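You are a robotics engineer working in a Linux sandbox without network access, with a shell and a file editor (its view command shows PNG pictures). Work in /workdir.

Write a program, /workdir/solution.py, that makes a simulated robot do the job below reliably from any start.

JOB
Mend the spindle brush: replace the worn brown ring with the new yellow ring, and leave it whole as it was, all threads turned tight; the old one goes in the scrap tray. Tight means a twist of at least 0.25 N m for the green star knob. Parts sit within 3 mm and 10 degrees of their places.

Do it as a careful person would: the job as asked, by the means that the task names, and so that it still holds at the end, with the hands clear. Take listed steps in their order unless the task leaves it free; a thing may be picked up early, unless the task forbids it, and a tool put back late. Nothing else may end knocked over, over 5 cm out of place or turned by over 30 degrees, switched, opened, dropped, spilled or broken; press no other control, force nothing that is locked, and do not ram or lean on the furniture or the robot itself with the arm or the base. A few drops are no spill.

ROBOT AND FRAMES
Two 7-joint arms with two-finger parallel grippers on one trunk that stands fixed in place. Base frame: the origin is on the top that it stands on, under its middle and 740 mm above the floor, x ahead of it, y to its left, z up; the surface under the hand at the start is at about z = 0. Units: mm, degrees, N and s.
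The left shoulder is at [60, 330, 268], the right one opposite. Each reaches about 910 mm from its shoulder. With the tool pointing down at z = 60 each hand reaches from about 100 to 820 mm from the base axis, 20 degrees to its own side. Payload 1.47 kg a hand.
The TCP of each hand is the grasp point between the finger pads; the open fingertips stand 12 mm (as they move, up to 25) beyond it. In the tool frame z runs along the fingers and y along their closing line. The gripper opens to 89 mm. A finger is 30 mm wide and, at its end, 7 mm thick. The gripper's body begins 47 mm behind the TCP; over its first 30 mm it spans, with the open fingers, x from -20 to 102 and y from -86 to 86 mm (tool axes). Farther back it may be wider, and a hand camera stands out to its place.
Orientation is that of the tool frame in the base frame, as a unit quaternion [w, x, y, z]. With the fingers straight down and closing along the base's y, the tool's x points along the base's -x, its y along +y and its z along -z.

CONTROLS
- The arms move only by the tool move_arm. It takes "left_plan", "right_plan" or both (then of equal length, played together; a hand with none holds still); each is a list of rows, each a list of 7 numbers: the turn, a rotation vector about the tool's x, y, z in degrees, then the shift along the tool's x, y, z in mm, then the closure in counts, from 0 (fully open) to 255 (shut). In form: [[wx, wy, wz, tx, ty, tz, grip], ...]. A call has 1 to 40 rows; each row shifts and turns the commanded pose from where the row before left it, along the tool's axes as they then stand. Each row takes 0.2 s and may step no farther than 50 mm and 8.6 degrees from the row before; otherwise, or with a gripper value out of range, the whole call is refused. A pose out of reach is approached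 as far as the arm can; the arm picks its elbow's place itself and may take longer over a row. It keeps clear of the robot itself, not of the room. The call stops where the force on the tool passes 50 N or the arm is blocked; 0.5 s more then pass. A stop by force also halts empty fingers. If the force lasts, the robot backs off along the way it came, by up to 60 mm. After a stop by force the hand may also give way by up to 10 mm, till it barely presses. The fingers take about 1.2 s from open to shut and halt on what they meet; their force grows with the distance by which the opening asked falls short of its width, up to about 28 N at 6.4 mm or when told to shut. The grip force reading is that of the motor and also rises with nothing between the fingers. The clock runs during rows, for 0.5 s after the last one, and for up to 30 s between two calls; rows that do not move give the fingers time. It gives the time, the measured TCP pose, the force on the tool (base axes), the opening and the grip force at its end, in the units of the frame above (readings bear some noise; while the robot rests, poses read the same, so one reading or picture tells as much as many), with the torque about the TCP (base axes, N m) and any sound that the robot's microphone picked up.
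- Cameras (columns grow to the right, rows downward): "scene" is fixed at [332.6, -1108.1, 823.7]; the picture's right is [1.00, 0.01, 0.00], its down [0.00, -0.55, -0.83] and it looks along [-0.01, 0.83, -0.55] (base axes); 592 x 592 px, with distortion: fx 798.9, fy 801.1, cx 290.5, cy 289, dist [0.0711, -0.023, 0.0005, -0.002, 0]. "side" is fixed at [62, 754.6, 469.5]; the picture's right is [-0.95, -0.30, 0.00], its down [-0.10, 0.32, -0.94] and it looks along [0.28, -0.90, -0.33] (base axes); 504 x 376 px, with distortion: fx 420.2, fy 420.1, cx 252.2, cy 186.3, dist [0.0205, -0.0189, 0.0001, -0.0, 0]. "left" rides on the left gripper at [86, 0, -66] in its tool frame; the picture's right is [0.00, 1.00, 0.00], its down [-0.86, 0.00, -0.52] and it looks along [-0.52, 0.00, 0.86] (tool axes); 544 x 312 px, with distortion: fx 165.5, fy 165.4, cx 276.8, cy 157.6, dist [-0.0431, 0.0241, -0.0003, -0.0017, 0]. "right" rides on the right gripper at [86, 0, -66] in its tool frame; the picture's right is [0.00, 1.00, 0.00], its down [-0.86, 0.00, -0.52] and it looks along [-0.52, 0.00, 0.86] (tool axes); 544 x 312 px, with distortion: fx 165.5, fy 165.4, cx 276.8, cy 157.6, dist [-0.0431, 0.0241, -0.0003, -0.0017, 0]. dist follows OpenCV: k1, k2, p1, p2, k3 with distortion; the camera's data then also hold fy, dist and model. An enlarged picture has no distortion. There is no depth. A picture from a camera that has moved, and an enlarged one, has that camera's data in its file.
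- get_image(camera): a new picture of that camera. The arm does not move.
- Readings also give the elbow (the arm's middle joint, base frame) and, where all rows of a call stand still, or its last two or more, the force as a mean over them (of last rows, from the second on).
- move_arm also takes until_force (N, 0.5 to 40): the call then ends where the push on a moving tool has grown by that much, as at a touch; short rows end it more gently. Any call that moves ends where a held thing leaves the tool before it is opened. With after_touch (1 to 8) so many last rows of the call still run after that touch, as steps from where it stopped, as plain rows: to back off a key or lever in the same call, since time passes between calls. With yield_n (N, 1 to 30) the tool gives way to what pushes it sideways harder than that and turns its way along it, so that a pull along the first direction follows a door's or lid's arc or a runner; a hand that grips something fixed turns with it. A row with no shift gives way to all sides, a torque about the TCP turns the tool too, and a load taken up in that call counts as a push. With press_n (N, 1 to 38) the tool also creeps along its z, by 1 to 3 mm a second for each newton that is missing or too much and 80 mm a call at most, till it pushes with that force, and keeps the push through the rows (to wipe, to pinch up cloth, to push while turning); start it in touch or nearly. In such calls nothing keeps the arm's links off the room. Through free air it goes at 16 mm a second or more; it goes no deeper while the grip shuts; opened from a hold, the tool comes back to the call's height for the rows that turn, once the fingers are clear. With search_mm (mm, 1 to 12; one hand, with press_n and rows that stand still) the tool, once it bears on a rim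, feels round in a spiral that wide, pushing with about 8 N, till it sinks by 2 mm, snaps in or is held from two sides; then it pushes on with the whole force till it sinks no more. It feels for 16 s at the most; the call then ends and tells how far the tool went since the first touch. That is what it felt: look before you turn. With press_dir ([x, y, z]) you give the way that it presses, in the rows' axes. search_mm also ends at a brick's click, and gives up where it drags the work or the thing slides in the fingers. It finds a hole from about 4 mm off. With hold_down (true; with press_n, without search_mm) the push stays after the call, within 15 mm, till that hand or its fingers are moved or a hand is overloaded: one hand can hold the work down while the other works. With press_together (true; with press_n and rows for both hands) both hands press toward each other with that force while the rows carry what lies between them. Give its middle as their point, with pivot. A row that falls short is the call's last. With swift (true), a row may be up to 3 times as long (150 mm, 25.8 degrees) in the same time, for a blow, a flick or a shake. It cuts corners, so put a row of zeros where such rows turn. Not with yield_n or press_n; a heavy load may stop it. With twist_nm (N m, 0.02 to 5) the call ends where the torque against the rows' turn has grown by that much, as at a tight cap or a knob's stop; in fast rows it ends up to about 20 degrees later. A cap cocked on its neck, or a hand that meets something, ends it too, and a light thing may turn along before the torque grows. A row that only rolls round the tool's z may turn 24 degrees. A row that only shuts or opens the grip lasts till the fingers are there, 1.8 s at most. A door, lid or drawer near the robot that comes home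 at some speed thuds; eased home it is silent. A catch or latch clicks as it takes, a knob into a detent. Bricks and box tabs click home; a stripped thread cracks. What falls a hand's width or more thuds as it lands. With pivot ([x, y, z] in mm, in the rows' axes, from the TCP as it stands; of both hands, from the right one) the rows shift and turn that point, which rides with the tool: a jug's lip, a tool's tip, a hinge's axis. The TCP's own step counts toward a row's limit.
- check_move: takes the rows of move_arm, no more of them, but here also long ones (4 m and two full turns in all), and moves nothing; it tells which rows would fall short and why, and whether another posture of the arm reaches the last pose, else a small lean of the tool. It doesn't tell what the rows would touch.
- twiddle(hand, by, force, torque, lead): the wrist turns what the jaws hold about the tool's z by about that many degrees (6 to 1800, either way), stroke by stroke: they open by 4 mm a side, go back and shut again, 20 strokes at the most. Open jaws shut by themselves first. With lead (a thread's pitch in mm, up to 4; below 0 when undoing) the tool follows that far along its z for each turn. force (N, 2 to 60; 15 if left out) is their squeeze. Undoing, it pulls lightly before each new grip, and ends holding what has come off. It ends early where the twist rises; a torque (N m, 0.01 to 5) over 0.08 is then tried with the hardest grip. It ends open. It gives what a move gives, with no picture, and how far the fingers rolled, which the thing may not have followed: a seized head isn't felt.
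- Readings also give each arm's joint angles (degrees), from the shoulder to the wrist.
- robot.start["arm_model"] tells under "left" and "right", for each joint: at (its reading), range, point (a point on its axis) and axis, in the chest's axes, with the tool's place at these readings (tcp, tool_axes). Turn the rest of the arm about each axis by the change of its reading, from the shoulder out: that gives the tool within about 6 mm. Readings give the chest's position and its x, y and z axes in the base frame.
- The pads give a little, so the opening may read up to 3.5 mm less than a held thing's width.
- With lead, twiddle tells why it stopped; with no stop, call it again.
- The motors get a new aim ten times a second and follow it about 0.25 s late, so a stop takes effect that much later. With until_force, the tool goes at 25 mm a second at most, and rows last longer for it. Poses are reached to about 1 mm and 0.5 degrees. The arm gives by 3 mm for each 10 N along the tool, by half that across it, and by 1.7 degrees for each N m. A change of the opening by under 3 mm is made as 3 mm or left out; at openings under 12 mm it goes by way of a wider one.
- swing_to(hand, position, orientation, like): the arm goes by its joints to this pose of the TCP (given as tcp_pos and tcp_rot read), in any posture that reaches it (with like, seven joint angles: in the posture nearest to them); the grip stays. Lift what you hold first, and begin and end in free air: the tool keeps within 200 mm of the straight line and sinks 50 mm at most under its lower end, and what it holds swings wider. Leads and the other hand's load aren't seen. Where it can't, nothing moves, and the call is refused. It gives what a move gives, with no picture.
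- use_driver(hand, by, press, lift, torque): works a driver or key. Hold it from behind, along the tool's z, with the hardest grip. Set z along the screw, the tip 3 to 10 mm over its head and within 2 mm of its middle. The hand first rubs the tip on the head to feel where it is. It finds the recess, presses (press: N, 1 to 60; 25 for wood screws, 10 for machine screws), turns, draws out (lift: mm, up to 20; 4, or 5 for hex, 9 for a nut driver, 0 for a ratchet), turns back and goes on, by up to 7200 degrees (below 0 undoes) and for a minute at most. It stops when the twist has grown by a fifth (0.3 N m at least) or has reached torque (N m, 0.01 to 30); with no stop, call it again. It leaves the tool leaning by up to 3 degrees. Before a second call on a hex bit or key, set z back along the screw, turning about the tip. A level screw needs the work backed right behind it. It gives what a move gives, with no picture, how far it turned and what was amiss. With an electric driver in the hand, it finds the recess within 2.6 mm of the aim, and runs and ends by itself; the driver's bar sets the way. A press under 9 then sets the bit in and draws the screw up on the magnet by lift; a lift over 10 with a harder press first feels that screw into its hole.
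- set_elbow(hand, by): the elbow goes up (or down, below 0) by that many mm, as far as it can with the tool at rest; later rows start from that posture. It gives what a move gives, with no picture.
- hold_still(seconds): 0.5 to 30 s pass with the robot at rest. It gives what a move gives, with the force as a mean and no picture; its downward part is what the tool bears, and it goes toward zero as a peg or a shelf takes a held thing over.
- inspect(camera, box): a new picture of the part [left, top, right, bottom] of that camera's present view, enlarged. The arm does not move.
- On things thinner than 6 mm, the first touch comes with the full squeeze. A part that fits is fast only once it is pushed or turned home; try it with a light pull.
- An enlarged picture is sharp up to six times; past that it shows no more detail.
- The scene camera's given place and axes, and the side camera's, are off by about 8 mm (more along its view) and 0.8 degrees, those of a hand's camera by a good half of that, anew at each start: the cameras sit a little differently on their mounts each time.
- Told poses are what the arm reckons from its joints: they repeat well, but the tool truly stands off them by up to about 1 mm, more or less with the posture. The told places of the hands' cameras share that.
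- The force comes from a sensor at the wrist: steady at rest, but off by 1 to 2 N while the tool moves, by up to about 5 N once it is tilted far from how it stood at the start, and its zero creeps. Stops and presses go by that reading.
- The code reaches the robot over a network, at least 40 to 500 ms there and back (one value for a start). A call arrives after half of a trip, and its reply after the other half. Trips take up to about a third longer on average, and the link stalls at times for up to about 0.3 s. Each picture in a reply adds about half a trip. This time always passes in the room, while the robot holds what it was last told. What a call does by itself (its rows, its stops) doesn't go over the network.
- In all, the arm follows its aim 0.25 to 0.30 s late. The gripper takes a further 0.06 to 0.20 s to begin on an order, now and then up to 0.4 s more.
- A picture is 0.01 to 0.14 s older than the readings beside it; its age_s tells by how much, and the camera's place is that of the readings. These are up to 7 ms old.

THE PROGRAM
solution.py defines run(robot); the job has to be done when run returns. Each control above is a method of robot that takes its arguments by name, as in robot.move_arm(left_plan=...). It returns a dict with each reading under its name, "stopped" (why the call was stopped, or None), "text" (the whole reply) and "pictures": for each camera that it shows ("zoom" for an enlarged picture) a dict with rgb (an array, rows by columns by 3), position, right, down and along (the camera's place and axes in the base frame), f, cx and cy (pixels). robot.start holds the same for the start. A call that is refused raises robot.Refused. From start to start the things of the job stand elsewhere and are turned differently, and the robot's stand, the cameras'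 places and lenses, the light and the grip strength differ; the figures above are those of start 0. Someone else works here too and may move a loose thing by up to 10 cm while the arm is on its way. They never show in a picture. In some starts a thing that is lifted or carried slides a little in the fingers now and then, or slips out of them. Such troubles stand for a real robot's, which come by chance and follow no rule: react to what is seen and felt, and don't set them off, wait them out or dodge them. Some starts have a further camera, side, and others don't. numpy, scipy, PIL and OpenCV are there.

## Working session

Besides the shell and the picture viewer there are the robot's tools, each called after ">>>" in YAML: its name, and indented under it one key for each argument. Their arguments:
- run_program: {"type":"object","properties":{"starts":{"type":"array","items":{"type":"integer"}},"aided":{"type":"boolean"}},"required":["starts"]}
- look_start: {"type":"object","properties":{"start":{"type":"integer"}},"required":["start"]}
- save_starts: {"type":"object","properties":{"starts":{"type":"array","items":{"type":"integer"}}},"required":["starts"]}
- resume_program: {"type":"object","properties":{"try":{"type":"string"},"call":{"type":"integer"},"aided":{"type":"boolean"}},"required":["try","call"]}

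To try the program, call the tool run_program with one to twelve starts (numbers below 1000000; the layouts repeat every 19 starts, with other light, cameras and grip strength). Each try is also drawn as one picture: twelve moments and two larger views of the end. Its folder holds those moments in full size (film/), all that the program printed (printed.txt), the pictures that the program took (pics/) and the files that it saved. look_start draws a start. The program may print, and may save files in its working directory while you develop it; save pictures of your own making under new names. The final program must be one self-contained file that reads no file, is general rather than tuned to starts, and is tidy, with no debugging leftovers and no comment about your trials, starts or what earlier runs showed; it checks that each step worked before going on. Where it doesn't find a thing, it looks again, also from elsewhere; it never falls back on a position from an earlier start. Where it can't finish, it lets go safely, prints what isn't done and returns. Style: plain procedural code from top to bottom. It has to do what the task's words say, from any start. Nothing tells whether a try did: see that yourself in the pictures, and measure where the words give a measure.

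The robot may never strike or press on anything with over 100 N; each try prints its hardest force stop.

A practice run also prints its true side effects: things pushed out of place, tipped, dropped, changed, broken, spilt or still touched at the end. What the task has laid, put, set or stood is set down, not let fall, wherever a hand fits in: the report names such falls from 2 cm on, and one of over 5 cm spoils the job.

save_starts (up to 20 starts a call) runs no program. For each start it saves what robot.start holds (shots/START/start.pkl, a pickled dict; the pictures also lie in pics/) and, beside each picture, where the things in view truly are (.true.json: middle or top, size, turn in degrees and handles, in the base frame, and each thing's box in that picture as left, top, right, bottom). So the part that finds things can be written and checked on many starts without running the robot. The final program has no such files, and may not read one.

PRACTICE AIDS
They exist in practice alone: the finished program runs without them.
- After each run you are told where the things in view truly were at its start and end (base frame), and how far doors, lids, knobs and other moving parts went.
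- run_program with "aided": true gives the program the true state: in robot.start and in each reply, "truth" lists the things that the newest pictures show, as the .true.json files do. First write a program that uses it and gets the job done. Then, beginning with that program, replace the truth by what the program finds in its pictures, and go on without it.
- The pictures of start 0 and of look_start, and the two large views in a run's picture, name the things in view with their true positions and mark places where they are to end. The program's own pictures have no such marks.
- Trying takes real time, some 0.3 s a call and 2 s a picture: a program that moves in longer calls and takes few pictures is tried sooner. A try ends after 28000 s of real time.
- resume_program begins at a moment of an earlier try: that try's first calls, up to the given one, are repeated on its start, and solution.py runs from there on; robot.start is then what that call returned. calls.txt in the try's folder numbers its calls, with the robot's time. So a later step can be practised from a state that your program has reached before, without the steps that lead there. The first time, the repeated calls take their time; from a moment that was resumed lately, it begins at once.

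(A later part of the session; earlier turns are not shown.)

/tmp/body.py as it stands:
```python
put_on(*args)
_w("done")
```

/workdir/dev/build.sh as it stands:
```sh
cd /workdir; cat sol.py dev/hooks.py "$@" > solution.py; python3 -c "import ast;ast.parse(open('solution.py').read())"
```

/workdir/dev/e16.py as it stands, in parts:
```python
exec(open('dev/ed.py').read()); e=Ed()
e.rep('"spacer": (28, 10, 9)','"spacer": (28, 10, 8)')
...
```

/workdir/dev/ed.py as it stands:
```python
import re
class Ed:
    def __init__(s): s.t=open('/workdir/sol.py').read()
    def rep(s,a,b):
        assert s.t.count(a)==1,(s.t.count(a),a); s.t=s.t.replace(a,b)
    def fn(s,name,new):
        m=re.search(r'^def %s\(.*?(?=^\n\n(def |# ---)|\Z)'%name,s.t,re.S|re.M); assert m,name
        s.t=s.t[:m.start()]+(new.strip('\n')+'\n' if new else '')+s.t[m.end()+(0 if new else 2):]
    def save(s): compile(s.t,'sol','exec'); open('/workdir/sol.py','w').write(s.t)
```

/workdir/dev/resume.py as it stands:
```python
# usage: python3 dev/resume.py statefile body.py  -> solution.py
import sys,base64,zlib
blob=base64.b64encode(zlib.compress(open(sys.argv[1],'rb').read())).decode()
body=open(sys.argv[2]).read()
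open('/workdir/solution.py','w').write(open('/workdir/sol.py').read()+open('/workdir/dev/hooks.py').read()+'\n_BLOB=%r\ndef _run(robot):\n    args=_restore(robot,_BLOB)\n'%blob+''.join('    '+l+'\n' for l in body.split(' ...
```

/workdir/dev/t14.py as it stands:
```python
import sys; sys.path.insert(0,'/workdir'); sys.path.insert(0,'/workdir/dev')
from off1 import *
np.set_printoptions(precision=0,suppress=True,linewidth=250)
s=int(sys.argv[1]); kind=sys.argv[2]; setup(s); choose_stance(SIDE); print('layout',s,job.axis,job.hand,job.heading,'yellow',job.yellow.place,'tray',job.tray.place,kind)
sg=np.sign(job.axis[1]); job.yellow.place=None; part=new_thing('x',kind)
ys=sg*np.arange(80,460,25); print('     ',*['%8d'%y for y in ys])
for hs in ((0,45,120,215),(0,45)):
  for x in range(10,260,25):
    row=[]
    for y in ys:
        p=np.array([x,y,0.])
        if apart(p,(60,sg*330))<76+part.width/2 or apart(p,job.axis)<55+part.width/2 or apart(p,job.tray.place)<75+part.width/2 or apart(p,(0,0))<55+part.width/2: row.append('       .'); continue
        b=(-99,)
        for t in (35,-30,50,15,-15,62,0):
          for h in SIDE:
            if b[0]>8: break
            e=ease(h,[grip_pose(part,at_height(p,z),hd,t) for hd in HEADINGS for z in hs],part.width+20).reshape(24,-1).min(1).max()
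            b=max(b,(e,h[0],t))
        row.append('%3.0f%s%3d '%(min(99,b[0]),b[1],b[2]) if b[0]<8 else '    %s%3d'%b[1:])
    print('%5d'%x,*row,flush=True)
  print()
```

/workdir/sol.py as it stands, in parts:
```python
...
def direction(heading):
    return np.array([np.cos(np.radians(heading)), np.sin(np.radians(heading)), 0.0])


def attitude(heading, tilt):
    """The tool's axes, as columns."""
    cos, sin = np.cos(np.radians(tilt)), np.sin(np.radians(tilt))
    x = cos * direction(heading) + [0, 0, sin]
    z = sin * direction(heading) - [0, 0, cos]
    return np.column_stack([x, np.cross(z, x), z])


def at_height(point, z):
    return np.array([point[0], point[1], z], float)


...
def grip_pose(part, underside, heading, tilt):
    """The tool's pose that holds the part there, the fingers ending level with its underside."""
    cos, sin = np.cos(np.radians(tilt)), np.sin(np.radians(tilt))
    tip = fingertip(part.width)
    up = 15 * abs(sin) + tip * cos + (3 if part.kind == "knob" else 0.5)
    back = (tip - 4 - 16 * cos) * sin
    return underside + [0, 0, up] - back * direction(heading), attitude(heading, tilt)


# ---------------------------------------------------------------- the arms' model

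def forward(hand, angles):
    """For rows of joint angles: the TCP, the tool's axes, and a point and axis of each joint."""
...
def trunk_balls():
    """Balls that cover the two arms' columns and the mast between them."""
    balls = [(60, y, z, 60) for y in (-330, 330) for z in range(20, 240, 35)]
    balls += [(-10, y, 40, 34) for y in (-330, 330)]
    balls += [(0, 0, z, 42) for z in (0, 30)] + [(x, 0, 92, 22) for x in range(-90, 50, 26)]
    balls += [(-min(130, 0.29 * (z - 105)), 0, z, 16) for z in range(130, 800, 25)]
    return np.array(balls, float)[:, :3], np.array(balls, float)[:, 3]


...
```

>>> resume_program:
  try: "runs/017_start32"
  call: 237

```text
start 32: the program ran to its end; ended at 520 s after 123 calls; force stops 0; side effects: none; picture: runs/024_start32/film.png
truly, at the start (base frame, mm): black ring middle [285.0, 252.0, 32.0], turned -135.0 degrees; red spacer middle [285.0, 252.0, 45.0], turned -135.0 degrees; black ring middle [285.0, 252.0, 58.0], turned -135.0 degrees; red spacer middle [285.0, 252.0, 71.0], turned -135.0 degrees; yellow ring middle [79.0, 93.0, 8.0], turned 31.0 degrees; red spacer middle [285.0, 252.0, 97.0], turned -135.0 degrees; white ring middle [285.0, 252.0, 110.0], turned -135.0 degrees; red spacer middle [285.0, 252.0, 123.0], turned -135.0 degrees; white ring middle [285.0, 252.0, 136.0], turned -135.0 degrees; silver flange middle [285.0, 252.0, 149.0], turned -135.0 degrees; green star knob middle [285.0, 252.0, 164.0], turned -135.0 degrees; worn brown ring middle [285.0, 252.0, 84.0], turned -135.0 degrees; brush scrap top [506.0, 435.0, 4.0], turned -132.0 degrees; leaflet middle [395.0, 37.0, 133.0], turned -138.0 degrees
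truly, at the end (base frame, mm): black ring middle [285.0, 252.0, 32.0], turned -135.0 degrees; red spacer middle [285.0, 252.0, 45.0], turned -135.0 degrees; black ring middle [285.0, 252.0, 58.0], turned -135.0 degrees; red spacer middle [285.0, 252.0, 71.0], turned -135.0 degrees; yellow ring middle [285.0, 252.0, 84.0], turned -45.0 degrees; red spacer middle [285.0, 252.0, 97.0], turned -135.0 degrees; white ring middle [285.0, 253.0, 110.0], turned -135.0 degrees; red spacer middle [208.0, 424.0, 5.0], turned -75.0 degrees; white ring middle [185.0, 136.0, 8.0], turned 165.0 degrees; silver flange middle [279.0, 375.0, 5.0], turned 45.0 degrees; green star knob middle [400.0, 304.0, 10.0], turned -86.0 degrees; worn brown ring middle [505.0, 438.0, 12.0], turned -120.0 degrees; brush scrap top [507.0, 435.0, 4.0], turned -132.0 degrees; scrap tray middle [507.0, 435.0, 15.0], turned -132.0 degrees; leaflet middle [395.0, 37.0, 133.0], turned -138.0 degrees
48 29 -32 sim    89b  98b  98b  98b  98b  95b  86b  86b  83b  --   -- 
48 29 -32 model  83   83   83   83   83   83   83   83   83   83   83 
48 29 -45 sim    83b  95b  95b  95b  95b  86b  83b  83b  77b  --   -- 
48 29 -45 model  83   80   83   80   83   83   83   80   80   83   83 
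48 29 -20 sim    89b  92b  95b  95b  95b  95b  83b  83b  86b  --   -- 
48 29 -20 model 128  125  119  113  104   98   98   95   83   83   83 
48 -175 35 sim   107b 107b 107b 107b 110b 104b  98b  98b  95b  --   -- 
48 -175 35 model 190  170  140  122  116  113  113  113   98   95   95 
48 -175 55 sim    98b 107b 107b 107b 107b  98b  95b  95b  89b  --   -- 
48 -175 55 model 190  190  190  190  190  190  190  170  150  128  110 
75 29 -32 sim    83b  89b  89b  89b  89b  77b  77b  74b  65b  --   -- 
75 29 -32 model  74   74   74   74   74   74   74   74   71   74   74 
75 29 -45 sim    83b  89b  89b  89b  89b  74b  74b  74b  65b  --   -- 
75 29 -45 model  71   71   71   71   71   71   71   71   71   71   71 
75 29 -20 sim    89b  89b  89b  89b  89b  86b  83b  83b  86b  --   -- 
75 29 -20 model 128  125  119  113  104   98   98   95   83   74   74 
75 -175 35 sim   107b 107b 107b 107b 107b 101b  95b  95b  92b  --   -- 
75 -175 35 model 190  170  140  122  116  113  113  113   98   92   92 
75 -175 55 sim    98b 104b 104b 104b 101b  92b  92b  92b  77b  --   -- 
75 -175 55 model 190  190  190  190  190  190  190  170  150  128  110
```

```bash
cd /workdir && python3 - <<'EOF'
exec(open('dev/ed.py').read()); e=Ed()
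e.rep('''    back = (tip - 4 - 16 * cos) * sin
    return underside + [0, 0, up] - back * direction(heading), attitude(heading, tilt)
''','''    back = (tip - 4 - 16 * cos) * sin
    # Next to an arm's column there is more room if the pads take the part with their edges.
    outward = at_height(underside, 0) - (60, np.copysign(330, underside[1]), 0)
    distance = np.linalg.norm(outward)
    aside = outward / distance * np.clip(120 - distance, 0, 7)
    return underside + [0, 0, up] + aside - back * direction(heading), attitude(heading, tilt)
''')
e.rep('''    balls = [(60, y, z, 60) for y in (-330, 330) for z in range(20, 240, 35)]
''','''    balls = [(60, y, z, 60 if z > 60 else 72) for y in (-330, 330) for z in range(15, 240, 35)]
''')
e.save()
EOF
python3 dev/t14.py 2 yellow 2>/dev/null | head -12 > /tmp/o1 & python3 dev/t14.py 13 spacer 2>/dev/null | head -12; wait; cat /tmp/o1; python3 dev/resume.py runs/017_start32/state_237_put_on.pkl /tmp/body.py
```

```text
layout 13 [285. 251.   0.] left 90 yellow [90. 92.  0.] tray [519. 416.   0.] spacer
            80      105      130      155      180      205      230      255      280      305      330      355      380      405      430      455
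   10   4r 62      l 35     l 35     l 35     l 35     l 35     l-30   3l-30         .        .        .        .        . -34r 62  -44r 62  -52r 62 
   35     r-15     l 35     l 35     l 35     l 35     l 35     l-30        .        .        .        .        .        .        . -26r 62  -34r 50 
   60     l 35     l 35     l 35     l 35     l 35     l-30     l-30        .        .        .        .        .        .        .  -9r 62  -18l 62 
   85     l 35     l 35     l 35     l 35     l 35     l 35     l-30        .        .        .        .        .        .        .   2l 50   -7l 62 
  110     l 35     l 35     l 35     l 35     l 35     l 35     l-30   3l-30         .        .        .        .        .   3l-30    5l-30    6l 50 
  135     l 35     l 35     l 35     l 35     l 35     l 35     l-30     l-30   3l-30         .        .        .   3l-30      l-30     l-30     l 35
  160     l 35     l 35     l 35     l 35     l 35     l 35     l 35     l-30   5l-30    3l-30      l-30     l-30     l-30     l-30     l 35     l 35
  185     l 35     l 35     l 35     l 35     l 35     l 35     l 50   5l 50    4l 50    7l 35      l-30     l 35     l 35     l 35     l 35     l 35
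  210     l 35     l 35     l 35     l 35     l 35     l 50   4l 50    1l-30    1l 35    4l 50      l 35     l 35     l 35     l 35     l 35     l 35
  235     l 35     l 35     l 35     l 35     l 35        .        .        .        .   3l 50      l 50     l 35     l 35     l 35     l 35     l 35
layout 2 [ 222. -127.    0.] left -150 yellow [ 111. -237.    0.] tray [250. 154.   0.] yellow
           -80     -105     -130     -155     -180     -205     -230     -255     -280     -305     -330     -355     -380     -405     -430     -455
   10        .     r  0     r 35     l 35     r 35     r-30     r-30        .        .        .        .        .        .        .     r-30     r-30
   35     l-15     l-30     r-30     r 35     r 35     r-30        .        .        .        .        .        .        .        .        .     r-30
   60     l-15     l-30     l 35     r 35     r 35     r-30        .        .        .        .        .        .        .        .        .     r-30
   85     l 35     l 15     l 35     r 35     r 35     r-30        .        .        .        .        .        .        .        .        .     r-30
  110     l 15     l 15     r 35     l 35     r 35     r-30     r-30        .        .        .        .        .        .        .     r-30     r-30
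  135   8l-30      r 35     r 35     r 50   4r 50    4r-30    6r 35    4r-30         .        .        .        .        .     r-30     r-30     r 35
  160        .        .        .        .        .   2r 35    7r 50      r-30     r-30        .        .        .     r-30     r-30     r 35     r 35
  185        .        .        .        .        .   2r-30    7r-15      r 35     r-30     r-30     r-30     r-30     r-30     r 35     r 35     r 35
  210        .        .        .        .        .        .     r 35     r 35     r 35     l 35     l 35     l 35     l 35     l 35     r 35     r 35
  235        .        .        .        .        .        .     r 35     l 35     l 35     l 35     l 35     l 35     l 35     l 35     l 35     r 35
```

>>> resume_program:
  try: "runs/017_start32"
  call: 237
  aided: true

```text
start 32: the program ran to its end; ended at 534 s after 36 calls; force stops 0; side effects: none; picture: runs/025_start32/film.png
truly, at the start (base frame, mm): black ring middle [285.0, 252.0, 32.0], turned -135.0 degrees; red spacer middle [285.0, 252.0, 45.0], turned -135.0 degrees; black ring middle [285.0, 252.0, 58.0], turned -135.0 degrees; red spacer middle [285.0, 252.0, 71.0], turned -135.0 degrees; yellow ring middle [79.0, 93.0, 8.0], turned 31.0 degrees; red spacer middle [285.0, 252.0, 97.0], turned -135.0 degrees; white ring middle [285.0, 252.0, 110.0], turned -135.0 degrees; red spacer middle [285.0, 252.0, 123.0], turned -135.0 degrees; white ring middle [285.0, 252.0, 136.0], turned -135.0 degrees; silver flange middle [285.0, 252.0, 149.0], turned -135.0 degrees; green star knob middle [285.0, 252.0, 164.0], turned -135.0 degrees; worn brown ring middle [285.0, 252.0, 84.0], turned -135.0 degrees; brush scrap top [506.0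, 435.0, 4.0], turned -132.0 degrees; leaflet middle [395.0, 37.0, 133.0], turned -138.0 degrees
truly, at the end (base frame, mm): black ring middle [285.0, 252.0, 32.0], turned -135.0 degrees; red spacer middle [285.0, 252.0, 45.0], turned -135.0 degrees; black ring middle [285.0, 252.0, 58.0], turned -135.0 degrees; red spacer middle [285.0, 252.0, 71.0], turned -135.0 degrees; yellow ring middle [285.0, 252.0, 84.0], turned -45.0 degrees; red spacer middle [286.0, 252.0, 97.0], turned -135.0 degrees; white ring middle [285.0, 253.0, 109.0], turned -135.0 degrees; red spacer middle [286.0, 253.0, 122.0], turned -30.0 degrees; white ring middle [185.0, 136.0, 8.0], turned 165.0 degrees; silver flange middle [279.0, 375.0, 5.0], turned 45.0 degrees; green star knob middle [400.0, 304.0, 10.0], turned -86.0 degrees; worn brown ring middle [505.0, 438.0, 12.0], turned -120.0 degrees; brush scrap top [507.0, 435.0, 4.0], turned -132.0 degrees; leaflet middle [395.0, 37.0, 133.0], turned -138.0 degrees; scrap tray middle [507.0, 435.0, 15.0], turned -132.0 degrees
```

```bash
cd /workdir && grep -v "likeness\|> rest" runs/025_start32/log.txt | cut -c1-150 | sed -n 15,70p
```

```text
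 475.0    < choose_grip upper spacer [145. 378.   0.] ((left,_,35),(left,_,35),(right,_,35),(left,_,-30)) = (left,30,-32) 
 481.0    . 7 sw l [154.4 383.3 244.5] F [-0.5  0.7  1.3] Mz 0.07 w 48.0 J -29 -46 -1 152 0 107 1 
 482.6    . 8 mo l [154.8 383.2 138.5] F [-0.8  0.4  1.4] Mz 0.06 w 48.0 J -28 -40 -1 166 0 86 1 
 482.6    . 9 inspect
 482.6     < fit_edges pic spacer [146. 376.   0.] 5 0 = ([146.6 376.2   0. ],0,0.79) ERR [ 0.6 -0.8  0. ] yaw -76.0 tilt 0
 482.6    < measure pic upper spacer [145. 378.   0.] 35 = ([146.6 376.2   0. ],0) 
 482.6    < choose_grip upper spacer [146.6 376.2   0. ] ((left,_,35),(left,[30],-32)) = (left,30,-32) 
 484.6    . 10 mo l [157.4 381.6  59.3] F [-0.5  0.6  1.7] Mz 0.08 w 48.0 J -28 -24 -2 172 0 64 1 
 486.7     . 11 mo l [156.4 381.4  29. ] F [-0.7  0.5  1.5] Mz 0.07 w 48.0 J -28 -16 -2 173 0 55 0 
 486.7    < lower left [156.1 381.4  29.5] _ 8 = -0.46 
 488.2    . 12 mo l [156.5 381.6  29.5] F [-1.2  1.3  3.6] Mz 0.07 w 27.2 J -28 -16 -2 173 0 55 1 
 491.9    . 13 mo l [155.8 381.5 243.2] F [-0.9  0.5  1. ] Mz 0.08 w 26.7 J -28 -46 -1 152 0 107 1 
 491.9   > lay_aside left
 491.9     < choose_grip upper spacer [352. 424.   0.] ((left,_,-32)) = (left,90,-32) 
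 491.9    < free_place upper spacer left -32 left = ([352. 424.   0.],90) 
 491.9    > set_down [352. 424.   0.] 90
 494.0     . 14 sw l [352.3 435.7 244.5] F [0.  0.2 0.9] Mz 0.01 w 27.2 J -39 -17 1 133 24 86 45 
 496.3     . 15 mo l [352.2 434.4  65.5] F [0.3 0.  1.4] Mz -0.02 w 27.2 J -37 2 1 146 32 56 31 
 498.2      . 16 mo l [352.3 434.6  36.9] F [0.5 0.1 1.2] Mz -0.04 w 27.2 J -36 7 1 146 34 52 28 
 498.2     < lower left [352.  435.3  37.5] _ 4 = -0.60 
 500.2      . 17 mo l [352.2 435.1  29.8] F [0.3 0.3 1.5] Mz -0.02 w 26.7 J -36 8 1 146 34 50 27 stopped in row 7 (left hand): the force on the tool c
 501.4      . 18 mo l [352.1 435.1  29.8] F [0.4 0.2 1.5] Mz -0.03 w 26.7 J -36 8 1 146 34 50 27 stopped in row 3 (left hand): the force on the tool c
 501.4     < lower left [352.  435.3  21.5] _ 4 = 8.30 
 502.7     . 19 mo l [352.1 435.1  29.8] F [0.3 0.1 1.2] Mz -0.02 w 48.0 J -36 8 1 146 34 50 27 
 506.5     . 20 mo l [352.  434.5 242.9] F [0. 0. 1.] Mz 0.0 w 48.0 J -37 -17 -2 134 24 85 45 
 506.5    < set_down = True 
 506.5   > take upper spacer 
 506.5    < choose_grip upper spacer [352. 424.   0.] ((left,_,35),(left,_,35),(right,_,35),(left,_,-30)) = (left,105,35) 
 509.1    . 21 sw l [353.3 420.1 244.1] F [-1.1  1.   0.2] Mz -0.06 w 48.0 J 8 -26 -1 142 -33 80 123 
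 510.9    . 22 mo l [352.3 419.8  75. ] F [-1.1  0.8  0.1] Mz -0.06 w 48.0 J 4 -5 -2 154 -44 52 142 
 510.9    . 23 inspect
 510.9     < fit_edges pic spacer [353. 423.   0.] 5 0 = ([353. 423.   0.],0,0.79) ERR [ 1. -1.  0.] yaw -15.0 tilt 0
 510.9    < measure pic upper spacer [352. 424.   0.] 35 = ([353. 423.   0.],0) 
 510.9    < choose_grip upper spacer [353. 423.   0.] ((left,_,35),(left,[105],35)) = (left,105,35) 
 512.4    . 24 mo l [354.4 419.6  59.4] F [-0.7  1.   0.5] Mz -0.03 w 48.0 J 4 -1 -2 153 -46 50 144 
 514.3     . 25 mo l [353.8 419.7  29.7] F [-1.1  0.9  0.3] Mz -0.07 w 48.0 J 4 5 -2 153 -50 46 150 
 514.3    < lower left [354.1 418.8  29.4] _ 8 = 0.30 
 515.8    . 26 mo l [353.7 419.4  29.8] F [-1.   1.1  0.3] Mz -0.06 w 28.0 J 4 5 -2 153 -50 46 149 
 519.5    . 27 mo l [353.7 418.3 243. ] F [-0.8  0.9  0.2] Mz -0.03 w 28.0 J 8 -25 -1 142 -33 80 123 
 519.5   > slide_on 0
 521.4    . 28 sw l [285.6 197.5 244.6] F [-0.9  1.3 -0.1] Mz -0.08 w 28.0 J 50 -21 1 136 -21 93 145 
 521.4     . 29 inspect
 521.4     < fit_edges pic spacer [285.6 201.2 214.8] 6 = ([286.2 200.9 214.8],0,0.82) ERR [ 0.2 -1.1 -0.2] yaw -30.0 tilt 0
 521.4    < check_seat_in_hand 90 = True 
 522.9    . 30 mo l [284.7 249.2 229.8] F [-1.   0.8  0.1] Mz -0.08 w 28.0 J 47 -28 -2 145 -25 90 141 
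 523.9    . 31 mo l [284.9 248.8 210. ] F [-0.9  0.7  0. ] Mz -0.07 w 28.0 J 46 -27 -2 147 -25 86 142 
 527.0     . 32 mo l [285.1 249.  152.5] F [-0.8  0.4  0.2] Mz -0.05 w 28.0 J 47 -21 -4 153 -27 76 147 
 527.0    < lower left [285.2 248.4 152.8] _ 8 = -0.30 
 528.8     . 33 mo l [285.7 248.5 147.2] F [-0.7  0.6  1. ] Mz -0.04 w 28.0 J 47 -20 -4 153 -27 75 147 stopped in row 6 (left hand): the force on the 
 530.1     . 34 mo l [285.5 248.2 147.2] F [-0.9  0.7  0.9] Mz -0.08 w 28.0 J 47 -20 -3 153 -27 75 147 stopped in row 3 (left hand): the force on the 
 530.1    < lower left [285.2 248.4 141.8] _ 5 = 5.40 
 531.4    . 35 mo l [285.5 248.2 147.1] F [-0.9  0.7  0.2] Mz -0.07 w 48.0 J 47 -20 -3 153 -27 75 147 
 533.5    . 36 mo l [285.6 248.5 242.8] F [-0.7  1.  -0.2] Mz -0.06 w 48.0 J 46 -29 -1 143 -24 92 140 
 533.5   < slide_on = True 
 533.5  done
 533.5  END
```

```bash
cd /workdir && grep -v "likeness\|> rest" runs/017_start47/log.txt | grep -B14 -A8 "look_for flange" | cut -c1-170; sh dev/build.sh
```

```text
 569.0   < slide_on = True 
 569.0  > put_on flange
 569.0   > take flange 
 569.0    < choose_grip flange [208. 352.   0.] ((left,_,35),(left,_,35),(right,_,35),(left,_,50)) = (left,-105,35) 
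 571.0    . 319 sw l [209.4 355.8 243.6] F [ 0.3 -0.6  0.5] Mz -0.03 w 75.7 J -38 -45 -3 153 17 101 -146 
 572.8    . 320 mo l [208.  355.3  73.4] F [ 1.  -0.2  0.5] Mz -0.06 w 60.5 J -36 -24 -3 170 21 65 -158 
 572.8    . 321 inspect
 572.8     < fit_edges pic flange [220. 346.   0.] 5 0 = ([220.5 346.    0. ],0,0.64) 
 572.8    < measure pic flange [208. 352.   0.] 35 = ([220.5 346.    0. ],0) 
 572.8    < choose_grip flange [220.5 346.    0. ] ((left,_,35),(left,[-105],35)) = (left,-105,35) 
 574.1    . 322 mo l [220.2 349.   58.3] F [ 0.2 -0.3  0.2] Mz -0.02 w 60.5 J -33 -19 -2 170 25 60 -158 
 576.2     . 323 mo l [220.5 350.2  28.4] F [ 0.4 -0.1  0.4] Mz -0.04 w 60.5 J -31 -10 -2 170 28 52 -162 
 576.2    < lower left [221.5 349.8  28.7] _ 8 = -0.27 
 578.3    . 324 mo l [220.6 349.8  28.9] F [ 0.4 -0.5  0.3] Mz -0.04 w 0.0 J -31 -10 -2 170 28 52 -162 
 578.3    > look_for flange left
 580.0     . 325 mo l [219.6 349.5  29. ] F [ 0.4 -0.3  0.1] Mz -0.04 w 60.5 J -31 -11 -2 170 28 52 -162 
 583.7     . 326 mo l [220.6 349.8 242.9] F [ 0.5 -0.5  0.4] Mz -0.06 w 60.5 J -35 -44 -3 152 19 100 -144 
 583.7     > search flange left ()
 583.7      . 327 get_image
 583.7      < spot pic flange () = True [287. 317.   0.]
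 583.7     < search = True 
 583.7    < choose_grip flange [287. 317.   0.] ((left,_,35),(left,_,35),(right,_,35),(left,_,50)) = (left,-90,35) 
 585.4    . 328 sw l [287.4 320.9 243.5] F [ 0.2 -0.4  0.6] Mz -0.02 w 60.5 J -28 -42 -1 153 29 88 -125 
```

>>> run_program:
  starts: [34,35,36,37,42,38,39,45,46,48,51,52]

```text
start 34: the program ran to its end; ended at 670 s after 340 calls; force stops 0; side effects: none; picture: runs/026_start34/film.png
truly, at the start (base frame, mm): black ring middle [173.0, 180.0, 32.0], turned -90.0 degrees; black ring middle [173.0, 180.0, 58.0], turned -90.0 degrees; yellow ring middle [207.0, 65.0, 8.0], turned -177.0 degrees; white ring middle [173.0, 180.0, 110.0], turned -90.0 degrees; white ring middle [173.0, 180.0, 136.0], turned -90.0 degrees; silver flange middle [173.0, 180.0, 149.0], turned -90.0 degrees; green star knob middle [173.0, 180.0, 164.0], turned -90.0 degrees; worn brown ring middle [173.0, 180.0, 84.0], turned -90.0 degrees; brush scrap top [200.0, 465.0, 4.0], turned -87.0 degrees; leaflet middle [557.0, 237.0, 133.0], turned -89.0 degrees
truly, at the end (base frame, mm): black ring middle [173.0, 180.0, 32.0], turned -90.0 degrees; black ring middle [173.0, 180.0, 58.0], turned -90.0 degrees; yellow ring middle [173.0, 180.0, 84.0], turned 180.0 degrees; white ring middle [173.0, 180.0, 110.0], turned -90.0 degrees; white ring middle [173.0, 180.0, 136.0], turned -91.0 degrees; silver flange middle [173.0, 180.0, 149.0], turned -60.0 degrees; green star knob middle [173.0, 180.0, 164.0], turned 143.0 degrees; worn brown ring middle [199.0, 469.0, 12.0], turned -30.0 degrees; brush scrap top [200.0, 465.0, 4.0], turned -87.0 degrees
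The brush is mended and the worn ring is in the scrap tray.

start 35: the program ran to its end; ended at 730 s after 359 calls; force stops 0; side effects: none; picture: runs/026_start35/film.png
truly, at the start (base frame, mm): black ring middle [223.0, 80.0, 32.0], turned -90.0 degrees; black ring middle [223.0, 80.0, 58.0], turned -90.0 degrees; red spacer middle [223.0, 80.0, 71.0], turned -90.0 degrees; yellow ring middle [232.0, -274.0, 8.0], turned 52.0 degrees; red spacer middle [223.0, 80.0, 97.0], turned -90.0 degrees; white ring middle [223.0, 80.0, 110.0], turned -90.0 degrees; red spacer middle [223.0, 80.0, 123.0], turned -90.0 degrees; white ring middle [223.0, 80.0, 136.0], turned -90.0 degrees; silver flange middle [223.0, 80.0, 149.0], turned -90.0 degrees; green star knob middle [223.0, 80.0, 164.0], turned -90.0 degrees; worn brown ring middle [223.0, 80.0, 84.0], turned -90.0 degrees; brush scrap top [250.0, 365.0, 4.0], turned -87.0 degrees; leaflet middle [544.0, 184.0, 133.0], turned -98.0 degrees; scrap tray middle [250.0, 365.0, 15.0], turned -87.0 degrees
truly, at the end (base frame, mm): black ring middle [223.0, 80.0, 32.0], turned -90.0 degrees; black ring middle [223.0, 80.0, 58.0], turned -90.0 degrees; red spacer middle [223.0, 80.0, 71.0], turned -90.0 degrees; yellow ring middle [223.0, 80.0, 84.0], turned 90.0 degrees; red spacer middle [223.0, 79.0, 97.0], turned -90.0 degrees; white ring middle [223.0, 80.0, 110.0], turned -90.0 degrees; red spacer middle [223.0, 79.0, 123.0], turned -90.0 degrees; white ring middle [223.0, 80.0, 136.0], turned -90.0 degrees; silver flange middle [223.0, 79.0, 149.0], turned -90.0 degrees; green star knob middle [223.0, 80.0, 164.0], turned 123.0 degrees; worn brown ring middle [250.0, 369.0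, 12.0], turned -45.0 degrees; brush scrap top [250.0, 365.0, 4.0], turned -87.0 degrees
The brush is mended and the worn ring is in the scrap tray.

start 36: the program ran to its end; ended at 745 s after 337 calls; force stops 0; side effects: none; picture: runs/026_start36/film.png
truly, at the start (base frame, mm): black ring middle [223.0, 30.0, 32.0], turned -90.0 degrees; black ring middle [223.0, 30.0, 58.0], turned -90.0 degrees; yellow ring middle [305.0, -133.0, 8.0], turned -106.0 degrees; white ring middle [223.0, 30.0, 110.0], turned -90.0 degrees; white ring middle [223.0, 30.0, 136.0], turned -90.0 degrees; silver flange middle [223.0, 30.0, 149.0], turned -90.0 degrees; green star knob middle [223.0, 30.0, 164.0], turned -90.0 degrees; worn brown ring middle [223.0, 30.0, 84.0], turned -90.0 degrees; brush scrap top [250.0, 315.0, 4.0], turned -87.0 degrees; leaflet middle [489.0, 36.0, 133.0], turned -86.0 degrees; scrap tray middle [250.0, 315.0, 15.0], turned -87.0 degrees
truly, at the end (base frame, mm): black ring middle [223.0, 30.0, 32.0], turned -90.0 degrees; black ring middle [223.0, 30.0, 58.0], turned -90.0 degrees; red spacer middle [223.0, 30.0, 71.0], turned -90.0 degrees; yellow ring middle [223.0, 30.0, 84.0], turned 89.0 degrees; red spacer middle [223.0, 30.0, 97.0], turned -105.0 degrees; white ring middle [223.0, 30.0, 110.0], turned -90.0 degrees; red spacer middle [224.0, 30.0, 123.0], turned -90.0 degrees; white ring middle [223.0, 30.0, 136.0], turned -91.0 degrees; silver flange middle [223.0, 30.0, 149.0], turned -91.0 degrees; green star knob middle [223.0, 30.0, 164.0], turned 35.0 degrees; worn brown ring middle [252.0, 313.0, 12.0], turned -29.0 degrees; brush scrap top [250.0, 315.0, 4.0], turned -87.0 degrees
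The brush is mended and the worn ring is in the scrap tray.

start 37: the program ran to its end; ended at 169 s after 92 calls; force stops 0; side effects: none; picture: runs/026_start37/film.png
truly, at the start (base frame, mm): black ring middle [223.0, 130.0, 32.0], turned -90.0 degrees; black ring middle [223.0, 130.0, 58.0], turned -90.0 degrees; yellow ring middle [250.0, -26.0, 8.0], turned 57.0 degrees; white ring middle [223.0, 130.0, 110.0], turned -90.0 degrees; white ring middle [223.0, 130.0, 136.0], turned -90.0 degrees; silver flange middle [223.0, 130.0, 149.0], turned -90.0 degrees; green star knob middle [223.0, 130.0, 164.0], turned -90.0 degrees; worn brown ring middle [223.0, 130.0, 84.0], turned -90.0 degrees; brush scrap top [250.0, 415.0, 4.0], turned -87.0 degrees; leaflet middle [508.0, 230.0, 133.0], turned -104.0 degrees; scrap tray middle [250.0, 415.0, 15.0], turned -87.0 degrees
truly, at the end (base frame, mm): black ring middle [223.0, 130.0, 32.0], turned -90.0 degrees; black ring middle [223.0, 130.0, 58.0], turned -90.0 degrees; yellow ring middle [250.0, -26.0, 8.0], turned 57.0 degrees; white ring middle [223.0, 130.0, 109.0], turned -90.0 degrees; white ring middle [223.0, 130.0, 135.0], turned -90.0 degrees; silver flange middle [223.0, 130.0, 148.0], turned -90.0 degrees; green star knob middle [151.0, -394.0, 10.0], turned -69.0 degrees; worn brown ring middle [223.0, 130.0, 84.0], turned -90.0 degrees; brush scrap top [250.0, 415.0, 4.0], turned -87.0 degrees; leaflet middle [508.0, 230.0, 133.0], turned -104.0 degrees; scrap tray middle [250.0, 415.0, 15.0], turned -87.0 degrees
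Stopped: the knob is not between the fingers.
Not done: the brown ring is not in the scrap tray; the yellow ring is not on the spindle; the brush is not whole; the knob is not tight.

start 42: the program ran to its end; ended at 704 s after 334 calls; force stops 0; side effects: none; picture: runs/026_start42/film.png
truly, at the start (base frame, mm): black ring middle [173.0, 130.0, 32.0], turned -90.0 degrees; red spacer middle [173.0, 130.0, 45.0], turned -90.0 degrees; black ring middle [173.0, 130.0, 58.0], turned -90.0 degrees; red spacer middle [173.0, 130.0, 71.0], turned -90.0 degrees; yellow ring middle [236.0, 42.0, 8.0], turned 146.0 degrees; red spacer middle [173.0, 130.0, 97.0], turned -90.0 degrees; white ring middle [173.0, 130.0, 110.0], turned -90.0 degrees; red spacer middle [173.0, 130.0, 123.0], turned -90.0 degrees; white ring middle [173.0, 130.0, 136.0], turned -90.0 degrees; silver flange middle [173.0, 130.0, 149.0], turned -90.0 degrees; green star knob middle [173.0, 130.0, 164.0], turned -90.0 degrees; worn brown ring middle [173.0, 130.0, 84.0], turned -90.0 degrees; brush scrap top [200.0, 415.0, 4.0], turned -87.0 degrees
truly, at the end (base frame, mm): black ring middle [173.0, 130.0, 32.0], turned -90.0 degrees; red spacer middle [173.0, 130.0, 45.0], turned -90.0 degrees; black ring middle [173.0, 130.0, 58.0], turned -90.0 degrees; red spacer middle [173.0, 130.0, 71.0], turned -90.0 degrees; yellow ring middle [173.0, 130.0, 84.0], turned 90.0 degrees; red spacer middle [172.0, 130.0, 97.0], turned -90.0 degrees; white ring middle [173.0, 130.0, 110.0], turned -91.0 degrees; red spacer middle [173.0, 130.0, 123.0], turned -74.0 degrees; white ring middle [173.0, 130.0, 136.0], turned -90.0 degrees; silver flange middle [173.0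, 129.0, 149.0], turned -75.0 degrees; green star knob middle [173.0, 130.0, 164.0], turned 126.0 degrees; worn brown ring middle [199.0, 417.0, 12.0], turned -1.0 degrees; brush scrap top [200.0, 415.0, 4.0], turned -87.0 degrees
The brush is mended and the worn ring is in the scrap tray.

start 38: the program ran to its end; ended at 703 s after 372 calls; force stops 0; side effects: none; picture: runs/026_start38/film.png
truly, at the start (base frame, mm): black ring middle [223.0, -120.0, 32.0], turned -90.0 degrees; black ring middle [223.0, -120.0, 58.0], turned -90.0 degrees; red spacer middle [223.0, -120.0, 71.0], turned -90.0 degrees; yellow ring middle [201.0, -216.0, 8.0], turned -39.0 degrees; red spacer middle [223.0, -120.0, 97.0], turned -90.0 degrees; white ring middle [223.0, -120.0, 110.0], turned -90.0 degrees; red spacer middle [223.0, -120.0, 123.0], turned -90.0 degrees; white ring middle [223.0, -120.0, 136.0], turned -90.0 degrees; silver flange middle [223.0, -120.0, 149.0], turned -90.0 degrees; green star knob middle [223.0, -120.0, 164.0], turned -90.0 degrees; worn brown ring middle [223.0, -120.0, 84.0], turned -90.0 degrees; brush scrap top [250.0, 165.0, 4.0], turned -87.0 degrees; leaflet middle [574.0, -201.0, 133.0], turned -94.0 degrees
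truly, at the end (base frame, mm): black ring middle [223.0, -120.0, 32.0], turned -90.0 degrees; black ring middle [223.0, -120.0, 58.0], turned -90.0 degrees; red spacer middle [223.0, -120.0, 71.0], turned -90.0 degrees; yellow ring middle [223.0, -120.0, 84.0], turned 0.0 degrees; red spacer middle [223.0, -120.0, 97.0], turned -52.0 degrees; white ring middle [223.0, -120.0, 110.0], turned -90.0 degrees; red spacer middle [223.0, -120.0, 123.0], turned -90.0 degrees; white ring middle [223.0, -120.0, 136.0], turned -91.0 degrees; silver flange middle [223.0, -120.0, 149.0], turned -90.0 degrees; green star knob middle [223.0, -120.0, 164.0], turned 33.0 degrees; worn brown ring middle [248.0, 166.0, 12.0], turned -75.0 degrees; brush scrap top [250.0, 166.0, 4.0], turned -87.0 degrees
The brush is mended and the worn ring is in the scrap tray.

start 39: the program ran to its end; ended at 722 s after 371 calls; force stops 0; side effects: none; picture: runs/026_start39/film.png
truly, at the start (base frame, mm): black ring middle [223.0, -120.0, 32.0], turned -90.0 degrees; black ring middle [223.0, -120.0, 58.0], turned -90.0 degrees; yellow ring middle [259.0, -17.0, 8.0], turned -35.0 degrees; white ring middle [223.0, -120.0, 110.0], turned -90.0 degrees; white ring middle [223.0, -120.0, 136.0], turned -90.0 degrees; silver flange middle [223.0, -120.0, 149.0], turned -90.0 degrees; green star knob middle [223.0, -120.0, 164.0], turned -90.0 degrees; worn brown ring middle [223.0, -120.0, 84.0], turned -90.0 degrees; brush scrap top [250.0, 165.0, 4.0], turned -87.0 degrees; leaflet middle [556.0, -96.0, 133.0], turned -100.0 degrees; scrap tray middle [250.0, 165.0, 15.0], turned -87.0 degrees
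truly, at the end (base frame, mm): black ring middle [223.0, -120.0, 32.0], turned -90.0 degrees; black ring middle [223.0, -120.0, 58.0], turned -90.0 degrees; yellow ring middle [223.0, -120.0, 84.0], turned -90.0 degrees; white ring middle [223.0, -120.0, 110.0], turned -91.0 degrees; red spacer middle [222.0, -121.0, 123.0], turned -149.0 degrees; white ring middle [223.0, -120.0, 136.0], turned 180.0 degrees; silver flange middle [223.0, -120.0, 149.0], turned -135.0 degrees; green star knob middle [223.0, -120.0, 164.0], turned 62.0 degrees; worn brown ring middle [252.0, 163.0, 12.0], turned -15.0 degrees; brush scrap top [250.0, 165.0, 4.0], turned -87.0 degrees
The brush is mended and the worn ring is in the scrap tray.

start 45: the program ran to its end; ended at 684 s after 348 calls; force stops 0; side effects: none; picture: runs/026_start45/film.png
truly, at the start (base frame, mm): black ring middle [214.0, 182.0, 32.0], turned -135.0 degrees; black ring middle [214.0, 182.0, 58.0], turned -135.0 degrees; red spacer middle [214.0, 182.0, 71.0], turned -135.0 degrees; yellow ring middle [5.0, 213.0, 8.0], turned 122.0 degrees; red spacer middle [214.0, 182.0, 97.0], turned -135.0 degrees; white ring middle [214.0, 182.0, 110.0], turned -135.0 degrees; red spacer middle [214.0, 182.0, 123.0], turned -135.0 degrees; white ring middle [214.0, 182.0, 136.0], turned -135.0 degrees; silver flange middle [214.0, 182.0, 149.0], turned -135.0 degrees; green star knob middle [214.0, 182.0, 164.0], turned -135.0 degrees; worn brown ring middle [214.0, 182.0, 84.0], turned -135.0 degrees; brush scrap top [435.0, 364.0, 4.0], turned -132.0 degrees; leaflet middle [437.0, 10.0, 133.0], turned -133.0 degrees
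truly, at the end (base frame, mm): black ring middle [214.0, 182.0, 32.0], turned -135.0 degrees; black ring middle [214.0, 182.0, 58.0], turned -135.0 degrees; red spacer middle [215.0, 181.0, 71.0], turned -135.0 degrees; yellow ring middle [214.0, 181.0, 84.0], turned -135.0 degrees; red spacer middle [213.0, 182.0, 97.0], turned -120.0 degrees; white ring middle [214.0, 181.0, 110.0], turned -135.0 degrees; red spacer middle [214.0, 181.0, 123.0], turned -120.0 degrees; white ring middle [215.0, 182.0, 136.0], turned -136.0 degrees; silver flange middle [215.0, 182.0, 149.0], turned -135.0 degrees; green star knob middle [214.0, 182.0, 164.0], turned -126.0 degrees; worn brown ring middle [440.0, 362.0, 12.0], turned -27.0 degrees; brush scrap top [435.0, 364.0, 4.0], turned -132.0 degrees
The brush is mended and the worn ring is in the scrap tray.

start 46: the program ran to its end; ended at 852 s after 345 calls; force stops 0; side effects: none; picture: runs/026_start46/film.png
truly, at the start (base frame, mm): black ring middle [223.0, -120.0, 32.0], turned -90.0 degrees; black ring middle [223.0, -120.0, 58.0], turned -90.0 degrees; yellow ring middle [224.0, -245.0, 8.0], turned 175.0 degrees; white ring middle [223.0, -120.0, 110.0], turned -90.0 degrees; white ring middle [223.0, -120.0, 136.0], turned -90.0 degrees; silver flange middle [223.0, -120.0, 149.0], turned -90.0 degrees; green star knob middle [223.0, -120.0, 164.0], turned -90.0 degrees; worn brown ring middle [223.0, -120.0, 84.0], turned -90.0 degrees; brush scrap top [250.0, 165.0, 4.0], turned -87.0 degrees; leaflet middle [543.0, -142.0, 133.0], turned -90.0 degrees; scrap tray middle [250.0, 165.0, 15.0], turned -87.0 degrees
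truly, at the end (base frame, mm): black ring middle [223.0, -120.0, 32.0], turned -90.0 degrees; black ring middle [223.0, -120.0, 58.0], turned -90.0 degrees; red spacer middle [223.0, -120.0, 71.0], turned -90.0 degrees; yellow ring middle [223.0, -120.0, 84.0], turned -179.0 degrees; red spacer middle [223.0, -120.0, 97.0], turned -120.0 degrees; white ring middle [223.0, -120.0, 110.0], turned -90.0 degrees; red spacer middle [223.0, -120.0, 123.0], turned -90.0 degrees; white ring middle [223.0, -120.0, 136.0], turned -89.0 degrees; silver flange middle [223.0, -121.0, 149.0], turned -90.0 degrees; green star knob middle [223.0, -120.0, 164.0], turned 55.0 degrees; worn brown ring middle [250.0, 162.0, 12.0], turned -30.0 degrees; brush scrap top [250.0, 165.0, 4.0], turned -87.0 degrees
The brush is mended and the worn ring is in the scrap tray.

start 48: the program ran to its end; ended at 614 s after 277 calls; force stops 0; side effects: none; picture: runs/026_start48/film.png
truly, at the start (base frame, mm): black ring middle [223.0, 30.0, 32.0], turned -90.0 degrees; red spacer middle [223.0, 30.0, 45.0], turned -90.0 degrees; black ring middle [223.0, 30.0, 58.0], turned -90.0 degrees; red spacer middle [223.0, 30.0, 71.0], turned -90.0 degrees; yellow ring middle [152.0, -139.0, 8.0], turned 95.0 degrees; red spacer middle [223.0, 30.0, 97.0], turned -90.0 degrees; white ring middle [223.0, 30.0, 110.0], turned -90.0 degrees; red spacer middle [223.0, 30.0, 123.0], turned -90.0 degrees; white ring middle [223.0, 30.0, 136.0], turned -90.0 degrees; silver flange middle [223.0, 30.0, 149.0], turned -90.0 degrees; green star knob middle [223.0, 30.0, 164.0], turned -90.0 degrees; worn brown ring middle [223.0, 30.0, 84.0], turned -90.0 degrees; brush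 scrap top [250.0, 315.0, 4.0], turned -87.0 degrees; leaflet middle [585.0, 125.0, 133.0], turned -86.0 degrees; scrap tray middle [250.0, 315.0, 15.0], turned -87.0 degrees
truly, at the end (base frame, mm): black ring middle [223.0, 30.0, 32.0], turned -90.0 degrees; red spacer middle [223.0, 30.0, 45.0], turned -90.0 degrees; black ring middle [223.0, 30.0, 58.0], turned -90.0 degrees; red spacer middle [223.0, 30.0, 71.0], turned -90.0 degrees; yellow ring middle [223.0, 30.0, 84.0], turned 90.0 degrees; red spacer middle [223.0, 30.0, 96.0], turned -105.0 degrees; white ring middle [223.0, 30.0, 109.0], turned -91.0 degrees; red spacer middle [222.0, 30.0, 122.0], turned -105.0 degrees; white ring middle [223.0, 30.0, 135.0], turned -90.0 degrees; silver flange middle [348.0, 51.0, 20.0], turned -54.0 degrees; green star knob middle [280.0, -82.0, 10.0], turned -93.0 degrees; worn brown ring middle [252.0, 311.0, 12.0], turned -33.0 degrees; brush scrap top [250.0, 315.0, 4.0], turned -87.0 degrees; scrap tray middle [250.0, 315.0, 15.0], turned -87.0 degrees; leaflet middle [585.0, 125.0, 133.0], turned -86.0 degrees
Stopped: the flange is lost.
Not done: the brush is not whole; the knob is not tight.

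start 51: the program ran to its end; ended at 799 s after 372 calls; force stops 0; side effects: none; picture: runs/026_start51/film.png
truly, at the start (base frame, mm): black ring middle [285.0, 252.0, 32.0], turned -135.0 degrees; black ring middle [285.0, 252.0, 58.0], turned -135.0 degrees; yellow ring middle [79.0, 93.0, 8.0], turned 31.0 degrees; white ring middle [285.0, 252.0, 110.0], turned -135.0 degrees; white ring middle [285.0, 252.0, 136.0], turned -135.0 degrees; silver flange middle [285.0, 252.0, 149.0], turned -135.0 degrees; green star knob middle [285.0, 252.0, 164.0], turned -135.0 degrees; worn brown ring middle [285.0, 252.0, 84.0], turned -135.0 degrees; brush scrap top [506.0, 435.0, 4.0], turned -132.0 degrees; leaflet middle [395.0, 37.0, 133.0], turned -138.0 degrees
truly, at the end (base frame, mm): black ring middle [285.0, 252.0, 32.0], turned -135.0 degrees; black ring middle [285.0, 252.0, 58.0], turned -135.0 degrees; yellow ring middle [285.0, 252.0, 84.0], turned -45.0 degrees; white ring middle [285.0, 252.0, 110.0], turned -135.0 degrees; white ring middle [285.0, 252.0, 136.0], turned -135.0 degrees; silver flange middle [285.0, 252.0, 149.0], turned 93.0 degrees; green star knob middle [285.0, 252.0, 164.0], turned 96.0 degrees; worn brown ring middle [506.0, 438.0, 12.0], turned -120.0 degrees; brush scrap top [506.0, 435.0, 4.0], turned -132.0 degrees
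The brush is mended and the worn ring is in the scrap tray.

start 52: the program ran to its end; ended at 727 s after 354 calls; force stops 0; side effects: none; picture: runs/026_start52/film.png
truly, at the start (base frame, mm): black ring middle [223.0, 180.0, 32.0], turned -90.0 degrees; red spacer middle [223.0, 180.0, 45.0], turned -90.0 degrees; black ring middle [223.0, 180.0, 58.0], turned -90.0 degrees; red spacer middle [223.0, 180.0, 71.0], turned -90.0 degrees; yellow ring middle [71.0, 178.0, 8.0], turned -21.0 degrees; red spacer middle [223.0, 180.0, 97.0], turned -90.0 degrees; white ring middle [223.0, 180.0, 110.0], turned -90.0 degrees; red spacer middle [223.0, 180.0, 123.0], turned -90.0 degrees; white ring middle [223.0, 180.0, 136.0], turned -90.0 degrees; silver flange middle [223.0, 180.0, 149.0], turned -90.0 degrees; green star knob middle [223.0, 180.0, 164.0], turned -90.0 degrees; worn brown ring middle [223.0, 180.0, 84.0], turned -90.0 degrees; brush scrap top [250.0, 465.0, 4.0], turned -87.0 degrees; scrap tray middle [250.0, 465.0, 15.0], turned -87.0 degrees; leaflet middle [523.0, 103.0, 133.0], turned -73.0 degrees
truly, at the end (base frame, mm): black ring middle [223.0, 180.0, 32.0], turned -90.0 degrees; red spacer middle [223.0, 180.0, 45.0], turned -90.0 degrees; black ring middle [223.0, 180.0, 58.0], turned -90.0 degrees; red spacer middle [223.0, 180.0, 71.0], turned -90.0 degrees; yellow ring middle [223.0, 180.0, 84.0], turned 180.0 degrees; red spacer middle [223.0, 180.0, 97.0], turned -75.0 degrees; white ring middle [223.0, 180.0, 110.0], turned -91.0 degrees; red spacer middle [223.0, 180.0, 123.0], turned -107.0 degrees; white ring middle [223.0, 180.0, 136.0], turned -90.0 degrees; silver flange middle [224.0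, 180.0, 149.0], turned -90.0 degrees; green star knob middle [223.0, 180.0, 164.0], turned 42.0 degrees; worn brown ring middle [256.0, 467.0, 12.0], turned 30.0 degrees; brush scrap top [250.0, 465.0, 4.0], turned -87.0 degrees
The brush is mended and the worn ring is in the scrap tray.
```

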